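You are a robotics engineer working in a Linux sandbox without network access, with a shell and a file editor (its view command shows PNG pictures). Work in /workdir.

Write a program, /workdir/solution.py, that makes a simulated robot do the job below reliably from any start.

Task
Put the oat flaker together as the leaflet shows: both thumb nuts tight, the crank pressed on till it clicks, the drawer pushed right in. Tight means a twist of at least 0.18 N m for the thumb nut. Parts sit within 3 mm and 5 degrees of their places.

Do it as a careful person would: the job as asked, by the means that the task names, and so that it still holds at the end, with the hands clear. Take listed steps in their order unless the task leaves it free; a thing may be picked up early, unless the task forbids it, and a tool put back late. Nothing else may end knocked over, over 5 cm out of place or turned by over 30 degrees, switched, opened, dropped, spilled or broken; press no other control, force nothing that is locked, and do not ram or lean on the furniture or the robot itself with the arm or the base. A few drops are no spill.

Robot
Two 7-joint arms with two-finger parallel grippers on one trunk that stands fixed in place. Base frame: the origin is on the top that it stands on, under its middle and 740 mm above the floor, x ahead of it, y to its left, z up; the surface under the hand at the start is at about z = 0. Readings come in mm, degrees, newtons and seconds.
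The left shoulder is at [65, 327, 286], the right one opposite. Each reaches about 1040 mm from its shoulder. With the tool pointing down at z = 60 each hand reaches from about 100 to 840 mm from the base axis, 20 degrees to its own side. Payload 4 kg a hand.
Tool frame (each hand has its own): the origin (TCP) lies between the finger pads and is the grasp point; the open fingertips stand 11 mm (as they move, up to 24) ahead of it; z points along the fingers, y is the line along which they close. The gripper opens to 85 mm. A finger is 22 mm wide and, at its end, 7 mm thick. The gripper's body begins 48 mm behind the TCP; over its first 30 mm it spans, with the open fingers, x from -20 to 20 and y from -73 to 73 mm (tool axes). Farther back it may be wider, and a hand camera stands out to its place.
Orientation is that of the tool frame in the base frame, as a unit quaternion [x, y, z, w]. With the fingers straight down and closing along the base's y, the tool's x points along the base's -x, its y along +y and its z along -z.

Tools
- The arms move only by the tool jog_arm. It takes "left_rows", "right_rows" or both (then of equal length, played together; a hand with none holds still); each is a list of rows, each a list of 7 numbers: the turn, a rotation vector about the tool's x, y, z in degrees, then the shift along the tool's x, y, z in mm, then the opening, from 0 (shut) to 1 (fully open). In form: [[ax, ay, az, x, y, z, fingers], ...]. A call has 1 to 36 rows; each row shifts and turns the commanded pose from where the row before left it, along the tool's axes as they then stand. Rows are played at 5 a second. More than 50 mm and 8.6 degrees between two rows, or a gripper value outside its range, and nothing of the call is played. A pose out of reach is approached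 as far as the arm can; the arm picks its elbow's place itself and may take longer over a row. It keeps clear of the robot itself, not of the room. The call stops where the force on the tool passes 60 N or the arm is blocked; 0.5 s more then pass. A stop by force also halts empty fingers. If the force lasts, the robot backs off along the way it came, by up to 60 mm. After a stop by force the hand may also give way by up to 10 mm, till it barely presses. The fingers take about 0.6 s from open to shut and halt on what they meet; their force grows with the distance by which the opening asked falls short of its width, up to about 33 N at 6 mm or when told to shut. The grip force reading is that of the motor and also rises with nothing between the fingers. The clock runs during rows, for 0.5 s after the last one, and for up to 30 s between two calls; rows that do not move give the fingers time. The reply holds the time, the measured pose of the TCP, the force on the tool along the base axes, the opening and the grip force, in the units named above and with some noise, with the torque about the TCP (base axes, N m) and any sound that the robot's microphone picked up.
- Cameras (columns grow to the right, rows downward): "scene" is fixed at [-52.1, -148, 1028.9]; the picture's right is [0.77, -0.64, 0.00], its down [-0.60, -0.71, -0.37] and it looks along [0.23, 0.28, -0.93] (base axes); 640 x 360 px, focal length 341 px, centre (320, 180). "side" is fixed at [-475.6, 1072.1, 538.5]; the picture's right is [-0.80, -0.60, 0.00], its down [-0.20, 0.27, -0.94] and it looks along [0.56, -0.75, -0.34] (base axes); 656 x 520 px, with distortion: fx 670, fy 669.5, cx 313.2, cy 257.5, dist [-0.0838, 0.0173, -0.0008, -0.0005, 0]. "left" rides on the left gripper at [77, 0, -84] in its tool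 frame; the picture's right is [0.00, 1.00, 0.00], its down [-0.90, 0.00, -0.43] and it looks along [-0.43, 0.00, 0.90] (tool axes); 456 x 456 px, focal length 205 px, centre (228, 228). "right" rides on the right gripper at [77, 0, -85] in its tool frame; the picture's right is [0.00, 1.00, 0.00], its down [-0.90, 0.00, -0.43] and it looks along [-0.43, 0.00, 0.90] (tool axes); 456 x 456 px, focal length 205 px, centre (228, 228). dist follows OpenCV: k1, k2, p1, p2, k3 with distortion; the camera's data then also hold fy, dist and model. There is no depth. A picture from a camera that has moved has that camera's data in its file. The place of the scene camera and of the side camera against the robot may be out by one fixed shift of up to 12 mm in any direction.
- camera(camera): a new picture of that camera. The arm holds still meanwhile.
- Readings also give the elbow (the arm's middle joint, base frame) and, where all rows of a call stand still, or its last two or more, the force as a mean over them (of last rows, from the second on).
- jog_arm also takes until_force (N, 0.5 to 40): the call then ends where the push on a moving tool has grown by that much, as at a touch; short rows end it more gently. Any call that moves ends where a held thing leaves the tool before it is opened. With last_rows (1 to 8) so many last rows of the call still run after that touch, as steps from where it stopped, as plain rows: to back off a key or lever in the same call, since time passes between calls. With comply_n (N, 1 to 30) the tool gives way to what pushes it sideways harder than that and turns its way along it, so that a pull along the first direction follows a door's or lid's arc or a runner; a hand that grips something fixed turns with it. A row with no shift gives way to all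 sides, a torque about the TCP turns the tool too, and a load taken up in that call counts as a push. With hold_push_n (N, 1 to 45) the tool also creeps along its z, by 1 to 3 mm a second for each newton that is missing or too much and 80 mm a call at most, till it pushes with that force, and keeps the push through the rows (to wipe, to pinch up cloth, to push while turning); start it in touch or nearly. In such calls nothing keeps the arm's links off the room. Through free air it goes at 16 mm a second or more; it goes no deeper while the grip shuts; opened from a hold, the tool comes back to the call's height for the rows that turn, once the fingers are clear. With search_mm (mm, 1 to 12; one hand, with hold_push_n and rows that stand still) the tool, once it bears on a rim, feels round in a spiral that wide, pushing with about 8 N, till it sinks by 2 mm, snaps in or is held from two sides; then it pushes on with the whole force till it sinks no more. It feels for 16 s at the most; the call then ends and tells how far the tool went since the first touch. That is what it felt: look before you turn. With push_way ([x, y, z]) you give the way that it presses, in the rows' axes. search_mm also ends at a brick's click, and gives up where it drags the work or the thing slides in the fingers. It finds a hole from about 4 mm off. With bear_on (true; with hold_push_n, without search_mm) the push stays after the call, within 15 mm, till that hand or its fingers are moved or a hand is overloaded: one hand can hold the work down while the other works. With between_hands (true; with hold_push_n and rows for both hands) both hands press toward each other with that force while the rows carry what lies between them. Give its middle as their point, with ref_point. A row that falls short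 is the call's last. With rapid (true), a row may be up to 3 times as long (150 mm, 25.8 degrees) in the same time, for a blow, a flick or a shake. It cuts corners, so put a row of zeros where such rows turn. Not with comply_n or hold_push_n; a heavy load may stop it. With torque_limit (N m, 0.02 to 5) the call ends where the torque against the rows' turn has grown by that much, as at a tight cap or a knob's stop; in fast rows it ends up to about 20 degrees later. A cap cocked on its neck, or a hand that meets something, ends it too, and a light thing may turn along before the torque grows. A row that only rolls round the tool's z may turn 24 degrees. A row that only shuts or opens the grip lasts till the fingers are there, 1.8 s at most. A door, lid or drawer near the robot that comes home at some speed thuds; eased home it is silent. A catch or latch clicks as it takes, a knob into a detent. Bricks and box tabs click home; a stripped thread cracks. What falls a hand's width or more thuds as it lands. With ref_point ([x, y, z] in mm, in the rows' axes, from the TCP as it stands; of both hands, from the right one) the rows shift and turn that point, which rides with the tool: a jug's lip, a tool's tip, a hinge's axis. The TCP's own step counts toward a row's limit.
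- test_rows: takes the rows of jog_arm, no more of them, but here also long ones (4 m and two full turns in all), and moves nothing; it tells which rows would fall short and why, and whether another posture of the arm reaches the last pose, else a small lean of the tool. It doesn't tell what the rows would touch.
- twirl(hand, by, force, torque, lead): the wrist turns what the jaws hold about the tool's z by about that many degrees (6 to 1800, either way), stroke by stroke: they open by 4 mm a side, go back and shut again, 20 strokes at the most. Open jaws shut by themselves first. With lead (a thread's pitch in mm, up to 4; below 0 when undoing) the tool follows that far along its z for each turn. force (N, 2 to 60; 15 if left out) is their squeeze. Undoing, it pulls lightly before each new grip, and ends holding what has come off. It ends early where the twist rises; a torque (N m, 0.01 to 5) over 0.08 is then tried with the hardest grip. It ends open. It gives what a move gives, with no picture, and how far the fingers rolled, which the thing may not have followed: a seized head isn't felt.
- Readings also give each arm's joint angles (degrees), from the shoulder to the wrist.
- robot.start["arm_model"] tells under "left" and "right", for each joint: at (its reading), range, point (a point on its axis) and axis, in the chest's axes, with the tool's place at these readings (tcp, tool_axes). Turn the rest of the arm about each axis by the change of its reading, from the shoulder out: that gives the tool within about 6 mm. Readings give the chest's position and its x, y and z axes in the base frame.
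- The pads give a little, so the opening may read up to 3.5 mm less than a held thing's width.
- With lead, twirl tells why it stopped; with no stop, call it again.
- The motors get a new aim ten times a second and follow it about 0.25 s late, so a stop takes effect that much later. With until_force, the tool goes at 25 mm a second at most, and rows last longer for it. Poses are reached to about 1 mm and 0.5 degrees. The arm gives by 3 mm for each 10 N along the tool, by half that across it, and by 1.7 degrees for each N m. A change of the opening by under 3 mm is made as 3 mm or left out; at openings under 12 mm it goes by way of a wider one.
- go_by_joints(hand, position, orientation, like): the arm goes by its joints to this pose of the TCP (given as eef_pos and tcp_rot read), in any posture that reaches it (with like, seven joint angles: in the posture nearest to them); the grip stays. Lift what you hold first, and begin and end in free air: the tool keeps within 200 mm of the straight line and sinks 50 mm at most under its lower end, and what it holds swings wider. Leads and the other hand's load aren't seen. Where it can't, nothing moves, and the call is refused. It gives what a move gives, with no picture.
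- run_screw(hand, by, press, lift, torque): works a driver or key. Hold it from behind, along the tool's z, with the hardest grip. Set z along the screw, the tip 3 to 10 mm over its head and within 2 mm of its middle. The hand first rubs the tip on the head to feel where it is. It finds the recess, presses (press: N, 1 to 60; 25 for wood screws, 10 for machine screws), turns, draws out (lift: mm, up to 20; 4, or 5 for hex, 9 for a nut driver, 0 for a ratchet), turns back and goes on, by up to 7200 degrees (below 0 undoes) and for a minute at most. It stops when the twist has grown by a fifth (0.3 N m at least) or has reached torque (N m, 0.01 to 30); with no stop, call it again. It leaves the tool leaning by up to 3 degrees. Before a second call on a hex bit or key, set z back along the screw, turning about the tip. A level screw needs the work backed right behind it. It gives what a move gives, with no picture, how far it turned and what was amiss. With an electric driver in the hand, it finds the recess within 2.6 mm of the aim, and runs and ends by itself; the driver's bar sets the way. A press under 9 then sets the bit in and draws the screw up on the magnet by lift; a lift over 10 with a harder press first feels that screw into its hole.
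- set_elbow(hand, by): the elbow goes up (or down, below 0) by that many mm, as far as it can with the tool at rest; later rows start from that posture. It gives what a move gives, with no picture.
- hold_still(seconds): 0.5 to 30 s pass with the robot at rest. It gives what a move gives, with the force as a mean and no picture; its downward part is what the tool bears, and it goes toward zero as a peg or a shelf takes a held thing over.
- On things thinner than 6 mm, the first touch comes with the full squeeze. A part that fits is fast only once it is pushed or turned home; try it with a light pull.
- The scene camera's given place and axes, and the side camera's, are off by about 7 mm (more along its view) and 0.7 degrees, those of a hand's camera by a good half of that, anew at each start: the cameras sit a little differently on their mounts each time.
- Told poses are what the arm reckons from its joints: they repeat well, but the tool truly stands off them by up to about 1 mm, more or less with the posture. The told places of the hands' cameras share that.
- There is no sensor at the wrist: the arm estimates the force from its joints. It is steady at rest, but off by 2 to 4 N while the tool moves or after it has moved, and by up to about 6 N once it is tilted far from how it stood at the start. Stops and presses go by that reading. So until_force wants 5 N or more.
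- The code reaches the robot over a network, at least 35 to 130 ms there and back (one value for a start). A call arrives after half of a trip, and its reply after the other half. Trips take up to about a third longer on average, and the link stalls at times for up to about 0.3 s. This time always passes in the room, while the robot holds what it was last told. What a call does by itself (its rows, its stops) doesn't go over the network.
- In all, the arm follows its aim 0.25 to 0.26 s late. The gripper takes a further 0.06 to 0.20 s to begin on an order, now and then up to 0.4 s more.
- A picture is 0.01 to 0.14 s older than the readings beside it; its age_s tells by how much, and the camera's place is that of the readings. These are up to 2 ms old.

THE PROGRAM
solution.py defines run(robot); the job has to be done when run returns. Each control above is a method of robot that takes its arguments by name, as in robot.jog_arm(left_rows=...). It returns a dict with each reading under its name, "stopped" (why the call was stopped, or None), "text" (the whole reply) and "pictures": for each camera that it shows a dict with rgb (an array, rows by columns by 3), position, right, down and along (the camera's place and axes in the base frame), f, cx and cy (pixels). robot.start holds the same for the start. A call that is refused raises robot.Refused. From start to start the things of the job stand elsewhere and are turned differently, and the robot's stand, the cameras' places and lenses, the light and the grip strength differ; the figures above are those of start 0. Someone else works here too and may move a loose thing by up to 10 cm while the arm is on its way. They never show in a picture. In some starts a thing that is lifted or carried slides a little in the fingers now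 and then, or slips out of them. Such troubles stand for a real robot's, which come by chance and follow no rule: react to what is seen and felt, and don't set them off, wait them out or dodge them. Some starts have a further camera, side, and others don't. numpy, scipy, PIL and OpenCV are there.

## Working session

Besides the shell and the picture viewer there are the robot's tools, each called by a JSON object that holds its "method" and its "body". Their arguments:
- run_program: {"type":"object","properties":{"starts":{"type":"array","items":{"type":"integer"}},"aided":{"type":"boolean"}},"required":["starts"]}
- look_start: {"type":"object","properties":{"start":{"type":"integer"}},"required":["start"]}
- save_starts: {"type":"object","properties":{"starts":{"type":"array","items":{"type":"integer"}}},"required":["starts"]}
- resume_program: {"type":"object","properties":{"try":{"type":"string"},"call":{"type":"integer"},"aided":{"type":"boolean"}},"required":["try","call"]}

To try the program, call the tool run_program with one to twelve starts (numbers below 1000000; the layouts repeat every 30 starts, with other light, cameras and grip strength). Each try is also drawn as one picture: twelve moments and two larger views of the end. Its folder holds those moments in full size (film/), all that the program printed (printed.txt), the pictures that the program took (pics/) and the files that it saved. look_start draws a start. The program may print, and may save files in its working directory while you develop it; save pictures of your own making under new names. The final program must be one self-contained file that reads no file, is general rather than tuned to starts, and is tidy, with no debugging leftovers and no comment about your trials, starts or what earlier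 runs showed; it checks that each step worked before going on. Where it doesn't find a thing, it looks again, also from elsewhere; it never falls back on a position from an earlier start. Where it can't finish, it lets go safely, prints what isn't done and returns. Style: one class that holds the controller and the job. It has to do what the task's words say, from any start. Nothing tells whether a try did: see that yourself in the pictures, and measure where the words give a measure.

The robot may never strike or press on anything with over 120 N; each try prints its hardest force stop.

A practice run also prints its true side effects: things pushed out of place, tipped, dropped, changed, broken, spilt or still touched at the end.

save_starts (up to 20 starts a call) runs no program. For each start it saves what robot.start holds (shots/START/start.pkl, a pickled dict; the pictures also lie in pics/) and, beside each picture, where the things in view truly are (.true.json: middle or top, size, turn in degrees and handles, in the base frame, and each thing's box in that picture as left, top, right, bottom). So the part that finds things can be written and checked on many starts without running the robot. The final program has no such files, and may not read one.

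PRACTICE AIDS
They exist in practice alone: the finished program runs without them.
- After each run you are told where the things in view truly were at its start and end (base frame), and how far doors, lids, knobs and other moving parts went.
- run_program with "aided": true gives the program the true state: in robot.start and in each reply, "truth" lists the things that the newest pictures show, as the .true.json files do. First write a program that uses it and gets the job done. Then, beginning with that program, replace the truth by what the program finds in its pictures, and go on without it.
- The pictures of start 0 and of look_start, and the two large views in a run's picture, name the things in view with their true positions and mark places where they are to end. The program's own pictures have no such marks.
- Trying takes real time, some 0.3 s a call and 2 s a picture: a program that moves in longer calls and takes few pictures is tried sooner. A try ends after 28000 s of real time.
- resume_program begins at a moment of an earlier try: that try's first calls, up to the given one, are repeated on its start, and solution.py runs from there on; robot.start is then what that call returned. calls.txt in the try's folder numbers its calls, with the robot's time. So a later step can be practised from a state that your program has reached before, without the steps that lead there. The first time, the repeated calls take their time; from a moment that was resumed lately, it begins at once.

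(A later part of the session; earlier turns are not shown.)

{"method": "run_program", "body": {"starts": [3], "aided": true}}

```text
start 3: the program crashed; ended at 219 s after 147 calls; force stops 0; side effects: none; picture: runs/007_start3/film.png
truly, at the start (base frame, mm): oat flaker frame middle [300.0, 95.0, 78.0], turned -78.0 degrees; short roller middle [339.0, 383.0, 28.0], turned 0.0 degrees; long roller middle [279.0, 368.0, 28.0], turned 0.0 degrees; bearing block middle [233.0, 259.0, 23.0], turned -90.0 degrees; bearing block middle [454.0, 150.0, 15.0], turned -173.0 degrees; roller cover middle [218.0, 372.0, 21.0], turned -90.0 degrees; oat hopper middle [407.0, -40.0, 39.0], turned 121.0 degrees; oat drawer middle [269.0, -362.0, 31.0], turned -177.0 degrees; thumb nut middle [258.0, -253.0, 17.0], turned -87.0 degrees; thumb nut middle [318.0, -250.0, 17.0], turned -87.0 degrees; flaker crank middle [370.0, -360.0, 19.0], turned -92.0 degrees; oat flaker leaflet middle [587.0, 282.0, 133.0], turned -89.0 degrees; hopper board middle [322.0, -325.0, 9.0], turned -87.0 degrees; roller board middle [280.0, 338.0, 16.0], turned -90.0 degrees
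truly, at the end (base frame, mm): oat flaker frame middle [300.0, 95.0, 78.0], turned -78.0 degrees; short roller middle [338.0, 104.0, 100.0], turned 12.0 degrees; long roller middle [305.0, 80.0, 100.0], turned 12.0 degrees; bearing block middle [312.0, 140.0, 119.0], turned -78.0 degrees; bearing block middle [329.0, 58.0, 119.0], turned 102.0 degrees; roller cover middle [217.0, 372.0, 21.0], turned -90.0 degrees; oat hopper middle [407.0, -40.0, 39.0], turned 121.0 degrees; oat drawer middle [269.0, -362.0, 31.0], turned -177.0 degrees; thumb nut middle [258.0, -253.0, 17.0], turned -87.0 degrees; thumb nut middle [318.0, -250.0, 17.0], turned -87.0 degrees; flaker crank middle [370.0, -360.0, 19.0], turned -92.0 degrees
26] 0.77 176
== plan block 1 left cost 1.5 lean -20 tool z [-0.33 -0.07 -0.94] x [ 0.92  0.19 -0.34]
   [pic 23 ]
   [pic 24 ]
  lying block 1 [ 1.03  0.37 -0.1   0.01 -0.3   0.41] 0.9 290
picked block 1 left lean -20 width 18.0 36.6 [ 13.9  30.4   0.4 134.9  -8.5  34.1  -6. ]
  lifted [-1.4  0.5 -2. ] 18.0
   [pic 25 ]
  held [-0.53 -0.15  0.68  0.29  0.19  0.3 ] 0.86 94
  frame [ 0.08 -0.08 -0.31  0.01  0.01  0.06] 0.73 555
   [pic 26 ]
  held [-0.41  0.21 -0.19  0.08 -0.77 -0.19] 0.76 95
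  frame [-0.01 -0.05  0.19 -0.03  0.02 -0.13] 0.73 538
  insert left 0.3 off [ 0.22 -0.05  0.31  0.05  0.47  0.1 ] [ 0.4 -0.2  0.7] True
   [pic 27 ]
  frame [-0.04  0.24 -0.2   0.11 -0.03  0.14] 0.72 540
  lying block 1 [ 0.1  -0.15 -0.31 -0.08 -0.16  0.38] 0.69 139
== plan block 2 left cost 0.4 lean 0 tool z [ 0.  0. -1.] x [-0.98 -0.2  -0.  ]
   gbj left [ 23.6  20.4  -1.3 107.5 -11.8  67.7 -30.7] -> [ 24.56  28.65   0.   103.9    0.    47.45  58.44]
      at [ 22.6  28.9  -2.5 103.7   1.6  47.7  57.3]
   [pic 28 ]
   [pic 29 ]
  lying block 2 [ 0.91 -0.06 -0.05 -0.6  -0.7  -0.48] 0.84 285
picked block 2 left lean 0 width 18.0 36.7 [ 23.   38.   -1.5 109.6   1.1  31.3  58.2]
  lifted [ 0.2 -0.1 -1.9] 18.0
   [pic 30 ]
  held [-0.08 -0.09 -0.04  0.14  0.07 -0.25] 0.86 84
  frame [ 0.12  0.22  0.62 -0.01  0.07  0.13] 0.67 339
   [pic 31 ]
  held [-0.    0.26  0.1  -0.06 -0.08  0.01] 0.92 84
  frame [-0.22 -0.08  0.05 -0.12 -0.07  0.1 ] 0.68 326
  insert left 0.4 off [-0.54 -0.13  0.43  0.07 -0.13 -0.01] [ 0.4 -1.   1.3] True
   [pic 32 ]
  frame [ 0.28 -0.08 -0.35  0.05  0.05 -0.25] 0.69 332
  lying block 2 [-0.1   0.07  0.5  -0.2   1.15  0.07] 0.9 138
== plan cover right cost 3.5 lean 0 tool z [ 0.  0. -1.] x [-0.2   0.98 -0.  ]
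Traceback (most recent call last):
  File "solution.py", line 1042, in run
    hand,variant=j.fit_part(name,s)
                 ~~~~~~~~~~^^^^^^^^
  File "solution.py", line 995, in fit_part
    self.pick(name, option)
    ~~~~~~~~~^^^^^^^^^^^^^^
  File "solution.py", line 927, in pick
    self.travel(hand, shifted(grasp.tool, (rise + 40) * Z))
    ~~~~~~~~~~~^^^^^^^^^^^^^^^^^^^^^^^^^^^^^^^^^^^^^^^^^^^^
  File "solution.py", line 727, in travel
    raise Trouble("a pose is out of reach")
<run_path>.Trouble: a pose is out of reach
```

```bash
cd /workdir && cat build.sh && wc -l src/* tail_aided.py && cat src/a_geo.py
```

```text
#!/bin/bash
cd /workdir; cat src/[a-f]_*.py $1 > solution.py; python -m py_compile solution.py
  206 src/a_geo.py
  177 src/b_parts.py
  187 src/c_vis.py
  430 src/f_job.py
   51 tail_aided.py
 1051 total
"""Puts the oat flaker together: rollers, bearing blocks, cover, nuts, hopper, crank, drawer.

Lengths are in mm and angles in degrees.  A pose is a 4 x 4 matrix in the base frame.
"""
import itertools
from types import SimpleNamespace as Rec

import cv2
import numpy as np
from scipy.spatial import ConvexHull
from scipy.spatial.transform import Rotation

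X, Y, Z = np.eye(3)


# ---------------------------------------------------------------- poses

def unit(v):
    return v / (np.linalg.norm(v, axis=-1, keepdims=True) + 1e-12)


def turn(axis, angle):
    return cv2.Rodrigues(np.radians(angle) * np.asarray(axis, float))[0]


def pose(p=(0, 0, 0), R=None):
    T = np.eye(4)
    T[:3, 3] = p
    if R is not None:
        T[:3, :3] = R
    return T


def spin(axis, angle):
    return pose(R=turn(axis, angle))


def inv(T):
    return pose(-T[:3, 3] @ T[:3, :3], T[:3, :3].T)


def place(T, points):
    return np.asarray(points, float) @ T[:3, :3].T + T[:3, 3]


def shifted(T, by):
    return pose(T[:3, 3] + by, T[:3, :3])


def rotvec(R):
    return Rotation.from_matrix(R).as_rotvec(degrees=True)


def gap(A, B):
    """Shift and turn (base axes) that take pose A to pose B."""
    return np.r_[B[:3, 3] - A[:3, 3], rotvec(B[:3, :3] @ A[:3, :3].T)]


def nudged(T, step):
    return pose(T[:3, 3] + step[:3], turn(step[3:6], 1) @ T[:3, :3])


def apart(A, B):
    step = gap(A, B)
    return np.linalg.norm(step[:3]), np.linalg.norm(step[3:])


def between(A, B, step, twist):
    """Poses on the straight way from A to B, at most so many mm and degrees apart."""
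    move = gap(A, B)
    count = int(max(np.linalg.norm(move[:3]) / step, np.linalg.norm(move[3:]) / twist)) + 1
    return [nudged(A, move * (i + 1) / count) for i in range(count)]


def route(A, B, height, swing):
    """Poses from A up to a height (None: straight), across and down to B.

    The tool turns about the upright the way round that comes nearest to swing.
    """
    a, b = (T if height is None else shifted(T, (height - T[2, 3]) * Z) for T in (A, B))
    whole = B[:3, :3] @ A[:3, :3].T
    yaw = np.degrees(np.arctan2(whole[1, 0] - whole[0, 1], whole[0, 0] + whole[1, 1]))
    yaw += 360 * round((swing - yaw) / 360)
    move = gap(a, pose(b[:3, 3], turn(Z, -yaw) @ b[:3, :3]))
    count = int(max(np.linalg.norm(move[:3]) / 30, (abs(yaw) + np.linalg.norm(move[3:])) / 8)) + 1
    across = [nudged(nudged(a, move * t), np.r_[0, 0, 0, 0, 0, yaw * t]) for t in np.arange(1, count + 1) / count]
    return between(A, a, 30, 8) + across + between(b, B, 25, 8)


def heading(v):
    return np.degrees(np.arctan2(v[1], v[0]))


def angle_between(a, b):
    return np.degrees(np.arccos(np.clip(unit(a) @ unit(b), -1, 1)))


# ---------------------------------------------------------------- shapes

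def box(xs, ys, zs):
    return np.array(list(itertools.product(xs, ys, zs)), float)


def prism(xs, outline_yz):
    return np.array([(x, y, z) for x in xs for y, z in outline_yz], float)


def circle(centre, axis, radius, count):
    """Points and tangents of a circle."""
    a = unit(np.cross(axis, (0.0, 1.0, 0.001)))
    b = np.cross(axis, a)
    t = np.linspace(0, 2 * np.pi, count, endpoint=False)[:, None]
    return centre + radius * (np.cos(t) * a + np.sin(t) * b), np.cos(t) * b - np.sin(t) * a


def faces(corners):
    planes = ConvexHull(corners).equations
    return planes[np.sort(np.unique(planes.round(2) + 0.0, axis=0, return_index=True)[1])]


def convex_set(solids):
    planes = [faces(s) for s in solids]
    return Rec(planes=np.vstack(planes).astype(np.float32),
               first=np.cumsum([0] + [len(p) for p in planes[:-1]]))


def clearance(body, points):
    """About how far each point lies outside a set of convex solids; below 0 is inside."""
    side = points.astype(np.float32) @ body.planes[:, :3].T + body.planes[:, 3]
    return np.maximum.reduceat(side, body.first, axis=-1).min(-1)


def hidden(body, points, eye, shrink=0.05):
    """Which points a set of convex solids hides from the eye."""
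    normals, offsets = body.planes[:, :3].T, body.planes[:, 3] + np.float32(shrink)
    near = points.astype(np.float32) @ normals + offsets
    fall = near - (eye.astype(np.float32) @ normals + offsets)
    t = near / np.where(abs(fall) < 1e-6, np.float32(1e-6), fall)
    enter = np.maximum.reduceat(np.where(fall > -1e-6, t, 0), body.first, axis=1)
    leave = np.minimum.reduceat(np.where(fall > -1e-6, 1, t), body.first, axis=1)
    return (np.maximum(enter, 0) < np.minimum(leave, 1)).any(1)


def shape(solids=(), turned=(), holes=(), unseen=(), step=2.5):
    """A part made of convex solids and turned bodies (origin, axis, [(along, radius), ...]).

    holes are rims (centre, axis, radius); unseen solids hide things but give no edges.
    """
    points, tangents, cones = [], [], []
    for corners in solids:
        planes = faces(corners)
        on = abs(corners @ planes[:, :3].T + planes[:, 3]) < 0.02
        for i, j in itertools.combinations(range(len(corners)), 2):
            if (on[i] & on[j]).sum() >= 2:
                run = corners[j] - corners[i]
                count = int(np.linalg.norm(run) / step + 0.63) or 1
                points.append(corners[i] + (np.arange(count)[:, None] + 0.5) / count * run)
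                tangents.append(np.tile(unit(run), (count, 1)))
    drums = []
    rims = list(holes)
    for origin, axis, profile in turned:
        rims += [(np.add(origin, s * axis), axis, r) for s, r in profile]
        for (s0, r0), (s1, r1) in zip(profile, profile[1:]):
            if abs(s1 - s0) > 0.2:
                ends = np.add(origin, s0 * axis), np.add(origin, s1 * axis)
                cones.append((ends[0], ends[1], r0, r1))
                drums.append(np.vstack([circle(ends[0], axis, r0, 16)[0],
                                        circle(ends[1], axis, r1, 16)[0]]))
    body = convex_set([*solids, *drums, *unseen])
    if points:
        p, t = np.vstack(points), np.vstack(tangents)
        a = unit(np.cross(t, (0.31, 0.53, 0.79)))
        w = np.linspace(0, 2 * np.pi, 24, endpoint=False)[:, None, None]
        around = p + 0.3 * (np.cos(w) * a + np.sin(w) * np.cross(t, a))
        filled = (clearance(body, around) < 0).sum(0)
        crease = (abs(filled - 12) > 1) & (filled < 23)
        points, tangents = [p[crease]], [t[crease]]
    for centre, axis, radius in rims:
        p, t = circle(np.asarray(centre, float), axis, radius, max(14, int(6.3 * radius / step)))
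        points.append(p)
        tangents.append(t)
    return Rec(body=body, points=np.vstack(points), tangents=np.vstack(tangents), cones=cones,
               corners=np.vstack([*solids, *drums, *unseen]), step=step)


def outline(form, eye):
    """The points and tangents of the edges and contours seen from the eye (part's frame)."""
    points, tangents = [form.points], [form.tangents]
    for a, b, r0, r1 in form.cones:
        length = np.linalg.norm(b - a)
        axis = (b - a) / length
        along = (eye - a) @ axis
        out = eye - a - along * axis
        cosine = (r0 + (r1 - r0) * along / length) / (np.linalg.norm(out) + 1e-9)
        count = int(length / form.step + 0.13)
        if abs(cosine) < 0.97 and count:
            for side in (-1, 1):
                way = cosine * unit(out) + side * np.sqrt(1 - cosine ** 2) * np.cross(axis, unit(out))
                run = b + r1 * way - a - r0 * way
                points.append(a + r0 * way + (np.arange(count)[:, None] + 0.5) / count * run)
                tangents.append(np.tile(unit(run), (count, 1)))
    points, tangents = np.vstack(points), np.vstack(tangents)
    seen = ~hidden(form.body, points, eye)
    return points[seen], tangents[seen]
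```

```bash
cd /workdir && cat src/b_parts.py
```

```text
# ---------------------------------------------------------------- the things of the job
# The flaker's own frame stands on the table midway between the studs: x points to the crank's
# side, y to the back.  Each part is modelled the way round that it is fitted.

CHEEK_TOP, AXLE_HEIGHT, SLOT_Y, STUD_X, STUD_TOP, BASE_TOP = 122.0, 100.0, 18.5, 42.0, 155.0, 14.0
BOARD_TOP = 8.0


def frame_shape():
    front = [(-45, 14), (-22.7, 14), (-22.7, 118.7), (-24.7, 122), (-37, 122), (-45, 114)]
    back = [(51, 14), (22.7, 14), (22.7, 118.7), (24.7, 122), (39, 122), (51, 110)]
    closed = [(51, 14), (51, 110), (39, 122)]
    solids = [prism((-57, -51), closed + [(-37, 122), (-45, 114), (-45, 14)]),
              prism((51, 57), closed + [(-14.3, 122), (-14.3, 14)]),
              box((-33, 33), (45, 51), (14, 74))]
    for inner, outer, through in ((-33, -51, -51), (33, 51, 57)):
        solids += [prism((inner, through), front), prism((inner, outer), back),
                   box((inner, outer), (-14.3, 14.3), (14, 122)),
                   box((inner, through), (-22.7, -14.3), (14, 96.3)),
                   box((inner, outer), (14.3, 22.7), (14, 96.3))]
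    studs = [((x, 0, 0), Z, [(CHEEK_TOP, 4), (STUD_TOP, 4)]) for x in (-STUD_X, STUD_X)]
    return shape(solids, studs, unseen=[box((-75, 75), (-100, 60), (0, BASE_TOP))])


def roller_shape(right_end):
    profile = [(-49.4, 3.5), (-30.6, 3.5), (-30.6, 18), (30.6, 18), (30.6, 3.5)] + right_end
    return shape(turned=[((0, 0, 0), X, profile)], step=2)


def drawer_shape():
    solids = [box((-31, 31), (-47.5, 47.5), (0, 4))]
    for s in (-1, 1):
        solids += [box((26 * s, 31 * s), (-47.5, 47.5), (0, 46)), box((-31, 31), (42.5 * s, 47.5 * s), (0, 46))]
    return shape(solids, [((0, -47.5, 27.5), -Y, [(0, 3.5), (10, 3.5), (10, 8.8), (19.7, 8.8)])])


SHAPES = {
    "frame": frame_shape(),
    "short roller": roller_shape([(49.4, 3.5)]),
    "long roller": roller_shape([(59, 3.5), (59, 7), (62, 7), (62, 3.5), (77.5, 3.5)]),
    "block": shape([box((-9, 9), (-34, 34), (0, 12)), box((-7, 7), (14.7, 22.3), (-17.5, 0)),
                    box((-7, 7), (-22.3, -14.7), (-17.5, 0))],
                   holes=[((0, 0, z), Z, 4.4) for z in (0, 12)], step=1.7),
    "cover": shape([box((-57, 57), (-26, 26), (0, 6))],
                   holes=[((x, 0, z), Z, r) for x, r in ((-STUD_X, 4.4), (0, 13.2), (STUD_X, 4.4)) for z in (0, 6)],
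                   step=2),
    "nut": shape(turned=[((0, 0, 0), Z, [(0, 8), (5, 8), (5, 14), (17, 14)])],
                 holes=[((0, 0, z), Z, 3.9) for z in (0, 17)], step=1.2),
    "hopper": shape(turned=[((0, 0, 0), Z, [(0, 12), (7, 12), (7, 18.8), (10, 18.8), (10, 16.6), (46, 29), (78, 29)])],
                    holes=[((0, 0, 78), Z, 27.3)], step=2),
    "crank": shape([box((17, 22), (-6.5, 6.5), (-65, 0))],
                   [((0, 0, 0), X, [(0, 10.8), (22, 10.8)]),
                    ((0, 0, -60), X, [(22, 7), (26, 11.3), (61.5, 11.3), (66, 7)])],
                   holes=[((0, 0, 0), X, 4.1)], step=1.5),
    "drawer": drawer_shape(),
}


# ---------------------------------------------------------------- the robot's own shape

FULL_OPENING = 85.3


def fingertip(opening):
    """How far the fingertips stand ahead of the TCP."""
    return np.sqrt(57.15 ** 2 - (min(opening, 85.0) / 2 - 5) ** 2) - 32.5


def gripper_solids(opening):
    """Pads, knuckles and links of both fingers, then palm, body, wrist and camera (tool frame)."""
    half, tip = opening / 2, fingertip(opening)
    solids = []
    for s in (-1, 1):
        for width, corners in (
                (11, [(half, tip), (half + 7, tip), (half + 9.5, tip - 20), (half + 12, tip - 38), (half, tip - 38)]),
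                (14, [(half + 1, tip - 38), (half + 16, tip - 34), (half + 31, tip - 48), (half + 1, tip - 52)]),
                (20, [(half + 2, tip - 46), (half + 31, tip - 46), (half / 2.5 + 56, -70), (8, -84), (5, -70)])):
            solids.append(prism((-width, width), [(s * y, z) for y, z in corners]))
    return solids + [box((-20, 20), (-38, 38), (-80, -48)), box((-38, 38), (-42, 42), (-145, -72)),
                     box((-48, 75), (-48, 48), (-200, -145)), box((38, 100), (-24, 24), (-118, -74))]


def skin(solids, spacing):
    """Points all over the solids' edges and face diagonals."""
    points = []
    for corners in solids:
        for a, b in itertools.combinations(corners, 2):
            points.append(np.linspace(a, b, int(np.linalg.norm(b - a) / spacing) + 2))
    points = np.vstack(points)
    return points[np.unique((points / (0.5 * spacing)).round(), axis=0, return_index=True)[1]]


UPPER_ARM, FOREARM, WRIST_TO_TCP = 420.8, 314.3, 309.5
SWIVELS = np.radians(np.arange(-75, 76, 7.5))
TRUNK = [((0, 0, 0), (0, 0, 150), 55), ((-30, 0, 170), (-330, 0, 950), 35)]


def zyz(R):
    """Both sets of z-y-z angles of each of several rotations."""
    first = np.arctan2(R[:, 1, 2], R[:, 0, 2])
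    bend = np.arccos(np.clip(R[:, 2, 2], -1, 1))
    last = np.arctan2(R[:, 2, 1], -R[:, 2, 0])
    both = np.stack([np.c_[first, bend, last], np.c_[first + np.pi, -bend, last + np.pi]])
    return (np.degrees(both) + 180) % 360 - 180


def postures(arm, T):
    """Joint angles and elbow places that reach a tool pose, and the wrist's place."""
    wrist = T[:3, 3] - WRIST_TO_TCP * T[:3, 2]
    span = np.linalg.norm(wrist - arm.shoulder)
    if not 245 < span < UPPER_ARM + FOREARM - 12:
        return np.zeros((0, 7)), np.zeros((0, 3)), wrist
    line = (wrist - arm.shoulder) / span
    aside = unit(np.cross(Z, line))
    along = (span ** 2 + UPPER_ARM ** 2 - FOREARM ** 2) / (2 * span)
    out = np.cos(SWIVELS)[:, None] * np.cross(line, aside) + np.sin(SWIVELS)[:, None] * aside
    elbows = arm.shoulder + along * line + np.sqrt(UPPER_ARM ** 2 - along ** 2) * out
    upper, lower = unit(elbows - arm.shoulder), unit(wrist - elbows)
    hinge = unit(np.cross(upper, lower))
    shoulder = zyz(np.stack([np.cross(hinge, upper), hinge, upper], axis=2))
    hand = zyz(np.stack([np.cross(hinge, lower), hinge, lower], axis=1) @ (T[:3, :3] * (-1, -1, 1)))
    bend = np.full((len(SWIVELS), 1), angle_between(upper[0], lower[0]))
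    joints = np.vstack([np.hstack([s, bend, h]) for s in shoulder for h in hand])
    return joints * arm.signs, np.tile(elbows, (4, 1)), wrist


def line_distance(points, a, b):
    a, run = np.asarray(a, float), np.subtract(b, a)
    t = np.clip((points - a) @ run / (run @ run), 0, 1)
    return np.linalg.norm(points - a - t[..., None] * run, axis=-1)


# ---------------------------------------------------------------- ways to hold the parts

ROLLERS = ("short roller", "long roller")


def pinches(kind, T):
    """Where a part can be pinched: (middle, closing axis, width, depth for the fingertips, cost)."""
    def round_about(axis, middle, width, depth, cost=0.0, rolls=(0, -12, 12, -24, 24)):
        up = T[2, :3]
        if abs(axis @ up) > 0.8:
            first = unit(np.cross(axis, (0.0, 1.0, 0.001)))
            return [(middle, turn(axis, a) @ first, width, depth, cost) for a in range(0, 180, 15)]
        return [(middle, turn(axis, a) @ unit(np.cross(axis, up)), width, depth, cost + (a / 20) ** 2) for a in rolls]

    if kind in ROLLERS:
        return round_about(X, (0, 0, 0), 36, 8 if kind == "short roller" else 5)
    if kind == "block":
        return [((0, 0, 6), X, 18, 5, 0), ((0, 0, 6), Y, 68, 4.5, 1.5), ((0, 0, 6), Z, 12, 7, 1.5)]
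    if kind == "cover":
        return [((0, 0, 3), Y, 52, 8, 0), ((0, 0, 3), Y, 52, 1.8, 2)]
    if kind == "nut":
        return round_about(Z, (0, 0, 11), 28, 6, rolls=(0,))
    if kind == "hopper":
        return round_about(Z, (0, 0, 63), 58, 12, rolls=(0,))
    if kind == "crank":
        return round_about(X, (40, 0, -60), 22.6, 7, rolls=(0,))
    return [((0, -30, 32), X, 62, 10, 0)]


def grasps(kind, T):
    """Tool poses that take a part lying at T, leaning by up to 45 degrees."""
    for middle, closing, width, depth, cost in pinches(kind, T):
        closing = T[:3, :3] @ closing
        if abs(closing[2]) > 0.45:
            continue
        down = unit(closing * closing[2] - Z)
        for y, lean in itertools.product((closing, -closing), (0, -10, 10, -20, 20, -30, 30, -38, 38, -45, 45)):
            ahead = np.cross(y, down) * (1 if lean >= 0 else -1)
            c, s = np.cos(np.radians(lean)), np.sin(np.radians(abs(lean)))
            z = c * down + s * ahead
            tips = place(T, middle) + depth * down + 11 * ((c - c * c + s * s) * ahead - s * down)
            tool = pose(tips - fingertip(width) * z, np.c_[np.cross(y, z), y, z])
            yield Rec(tool=tool, width=width, lean=lean, cost=cost + (lean / (24 if lean < 0 else 16)) ** 2)
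```

```bash
cd /workdir && cat src/c_vis.py
```

```text
# ---------------------------------------------------------------- fitting shapes to pictures

def make_view(picture, mount=np.eye(4)):
    """A picture with its camera's pose, corrected by what is known of the camera's mount."""
    axes = np.array([picture["right"], picture["down"], picture["along"]]).T
    told = pose(picture["position"], Rotation.from_matrix(axes).as_matrix())
    image = picture["rgb"].astype(np.float32)
    free = np.zeros(image.shape[:2], bool)
    free[3:-3, 3:-3] = True
    return Rec(image=image, told=told, pose=told @ mount, f=picture["f"], free=free, field=None,
               centre=np.array([picture["cx"], picture["cy"]]) - 0.5)


def project(view, points):
    """Pixel places and depths of base-frame points."""
    local = (points - view.pose[:3, 3]) @ view.pose[:3, :3]
    depth = np.maximum(local[..., 2], 1.0)
    return local[..., :2] / depth[..., None] * view.f + view.centre, depth


def sample(image, uv):
    uv = uv.astype(np.float32)
    return cv2.remap(image, uv[..., 0], uv[..., 1], cv2.INTER_LINEAR, borderMode=cv2.BORDER_REPLICATE)


def is_open(view, uv):
    """Which pixel places show the room rather than the gripper or nothing."""
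    height, width = view.free.shape
    u = np.clip(uv[..., 0] + 0.5, 0, width - 1).astype(int)
    v = np.clip(uv[..., 1] + 0.5, 0, height - 1).astype(int)
    return view.free[v, u]


def edges_in_view(form, T, view, others=()):
    """A part's visible edge points with their pixel places and the normals in the picture."""
    eye = view.pose[:3, 3]
    points, tangents = outline(form, place(inv(T), eye))
    points, tangents = place(T, points), tangents @ T[:3, :3].T
    uv, depth = project(view, points)
    run = project(view, points + tangents)[0] - uv
    keep = is_open(view, uv) & (depth > 25) & (np.linalg.norm(run, axis=1) > 0.25 * view.f / depth)
    for other, where, shrink in others:
        back = inv(where)
        keep[keep] = ~hidden(other.body, place(back, points[keep]), place(back, eye), shrink)
    return points[keep], uv[keep], unit(run[keep]) @ ((0, 1), (-1, 0))


def find_edges(view, uv, normals, reach):
    """How far along each normal the likeliest picture edge lies, and its strength (0 to 1)."""
    steps = np.arange(-np.ceil(2 * reach) - 3, np.ceil(2 * reach) + 3.5) / 2
    line = uv[:, None] + steps[:, None] * normals[:, None]
    side = 1.1 * normals[:, None, ::-1] * (1, -1)
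    left, middle, right = (sample(view.image, line + k * side) for k in (-1, 0, 1))
    mean = (left + middle + right) / 3
    across = np.linalg.norm(mean[:, 2:] - mean[:, :-2], axis=2)
    along = np.linalg.norm(right - left, axis=2)[:, 1:-1] / 2.2
    before, peak, after = across[:, :-2], across[:, 1:-1], across[:, 2:]
    strength = (peak - along[:, 1:-1] - 2) / (mean[:, 2:-2].mean(2) + 25)
    strength = np.where((peak >= before) & (peak > after), np.maximum(strength, 0), 0)
    strength = strength / (strength + 0.12)
    offset = steps[2:-2] + 0.25 * (before - after) / np.minimum(before - 2 * peak + after, -1e-6)
    best = np.arange(len(uv)), np.argmax(strength * np.exp(-0.7 * (steps[2:-2] / reach) ** 2), 1)
    return np.where(strength[best] > 0, offset[best], reach), strength[best]


def edge_terms(form, T, view, reach, others=()):
    """Edge offsets (px), strengths, and how a shift and turn of the part would change them."""
    points, uv, normals = edges_in_view(form, T, view, others)
    if len(points) < 3:
        return np.zeros(0), np.zeros(0), np.zeros((0, 6))
    offset, strength = find_edges(view, uv, normals, reach)
    depth = project(view, points)[1]
    slope = np.c_[normals * view.f, -((uv - view.centre) * normals).sum(1)] / depth[:, None]
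    slope = slope @ view.pose[:3, :3].T
    return offset, strength, np.c_[slope, np.radians(np.cross(points - T[:3, 3], slope))]


def weights(offset, strength, reach):
    return strength / (1 + (offset / (0.3 * reach)) ** 2) ** 1.5


def fit(form, T, views, spread, reaches=(4, 3, 2, 1.5, 1.2), others=(), axes=np.eye(3)):
    """Refines a pose on the pictures' edges.

    spread tells how far the pose may be off along and about the given axes.  Returns the pose
    and the share of the part's edges that the pictures bear out.
    """
    frame = np.kron(np.eye(2), axes)
    prior = frame @ np.diag(np.asarray(spread, float) ** -2) @ frame.T
    start = T
    for reach in reaches:
        terms = [edge_terms(form, T, view, reach, others) for view in views]
        offset, strength, slopes = (np.concatenate(t) for t in zip(*terms))
        if len(offset) < 12:
            return Rec(pose=start, score=0.0, count=len(offset))
        step = np.zeros(6)
        for _ in range(4):
            w = weights(offset - slopes @ step, strength, reach) / (0.4 * reach) ** 2
            step = np.linalg.solve(slopes.T * w @ slopes + prior,
                                   slopes.T * w @ offset + prior @ gap(T, start))
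        T = nudged(T, step)
    near = np.exp(-((offset - slopes @ step) / 0.8) ** 2)
    return Rec(pose=T, score=float(np.mean(near * np.minimum(strength / 0.45, 1))), count=len(offset))


def edge_field(image):
    """Each pixel's edge as a vector at twice its angle, of a length between 0 and 1."""
    gx, gy = (cv2.Sobel(image, cv2.CV_32F, *d, ksize=3) / 8 for d in ((1, 0), (0, 1)))
    field = np.dstack([(gx * gx - gy * gy).sum(2), 2 * (gx * gy).sum(2)])
    floor = 0.06 * (cv2.blur(image.mean(2), (5, 5)) + 25)
    return field / (np.linalg.norm(field, axis=2) + floor ** 2)[..., None]


def match(form, T, views, steps, others=()):
    """How well the pictures' edges fit the part after each of many small steps from T."""
    turns = Rotation.from_rotvec(steps[:, 3:], degrees=True).as_matrix()
    total, count = np.zeros(len(steps)), 0
    for view in views:
        points, _, normals = edges_in_view(form, T, view, others)
        every = len(points) // 160 + 1
        points, normals = points[::every], normals[::every]
        if len(points) < 5:
            continue
        if view.field is None:
            view.field = cv2.GaussianBlur(edge_field(view.image), (0, 0), 1.0) * view.free[..., None]
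        moved = (points - T[:3, 3]) @ turns.transpose(0, 2, 1) + (T[:3, 3] + steps[:, :3])[:, None]
        doubled = np.c_[normals[:, 0] ** 2 - normals[:, 1] ** 2, 2 * normals.prod(1)]
        total += (sample(view.field, project(view, moved)[0]) * doubled).sum((1, 2))
        count += len(points)
    return total / max(count, 1)


def grid(*ranges):
    return np.array(list(itertools.product(*ranges)), float)


def peaks(steps, scores, count, spacing):
    """The best of the steps that lie at least so far apart."""
    scores, found = scores.copy(), []
    while len(found) < count and scores.max() > -np.inf:
        found.append(steps[np.argmax(scores)])
        scores[np.linalg.norm(steps - found[-1], axis=1) < spacing] = -np.inf
    return found


def refine(form, T, views, spread, others=(), slack=6.0):
    """Like fit, for a standing part that may be off by slack (mm and degrees)."""
    shifts = np.linspace(-slack, slack, 2 * int(slack / 1.5) + 1)
    steps = grid(shifts, shifts, [0], [0], [0], np.linspace(-slack, slack, 2 * int(slack / 3) + 1))
    scores = match(form, T, views, steps, others)
    fits = [fit(form, nudged(T, step), views, spread, (3, 2, 1.5, 1.2, 1), others)
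            for step in peaks(steps, scores, 2, 4)]
    return max(fits, key=lambda f: f.score)


def fit_mount(form, T, views):
    """The pose of a standing part and the offset of the camera that took the views, found together."""
    loose = [refine(form, T, [view], (6, 6, 6, 0.5, 0.5, 3), slack=15) for view in views]
    poses = [seen.pose for seen in loose]
    state = np.zeros(12)
    prior = np.array([30, 30, 0.7, 0.15, 0.15, 10, 6, 6, 8, 0.5, 0.5, 0.5]) ** -2.0
    play = np.diag(np.array([0.3, 0.3, 0.3, 0.06, 0.06, 0.06]) ** 2)
    for reach in (2, 1.5, 1.2, 1.2, 1):
        normal, right = np.diag(prior), -prior * state
        for i, view in enumerate(views):
            poses[i] = fit(form, poses[i], [view], (2, 2, 2, 1, 1, 1), (reach,)).pose
            offset, strength, slopes = edge_terms(form, poses[i], view, reach)
            information = slopes.T * weights(offset, strength, reach) @ slopes / 4 + 1e-6 * np.eye(6)
            trust = np.linalg.inv(np.linalg.inv(information) + play)

            def miss(s):
                camera = view.told @ nudged(np.eye(4), s[6:])
                return gap(nudged(T, s[:6]), camera @ inv(view.pose) @ poses[i])

            error = miss(state)
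            slope = np.array([miss(state + 0.01 * d) - error for d in np.eye(12)]).T / 0.01
            if reach < 2:
                trust = trust / (1 + error @ trust @ error / 12)
            normal += slope.T @ trust @ slope
            right -= slope.T @ trust @ error
        state += np.linalg.solve(normal, right)
    T, mount = nudged(T, state[:6]), nudged(np.eye(4), state[6:])
    for view in views:
        view.pose = view.told @ mount
    return T, mount, fit(form, T, views, [0.01] * 6, (1.2,)).score
```

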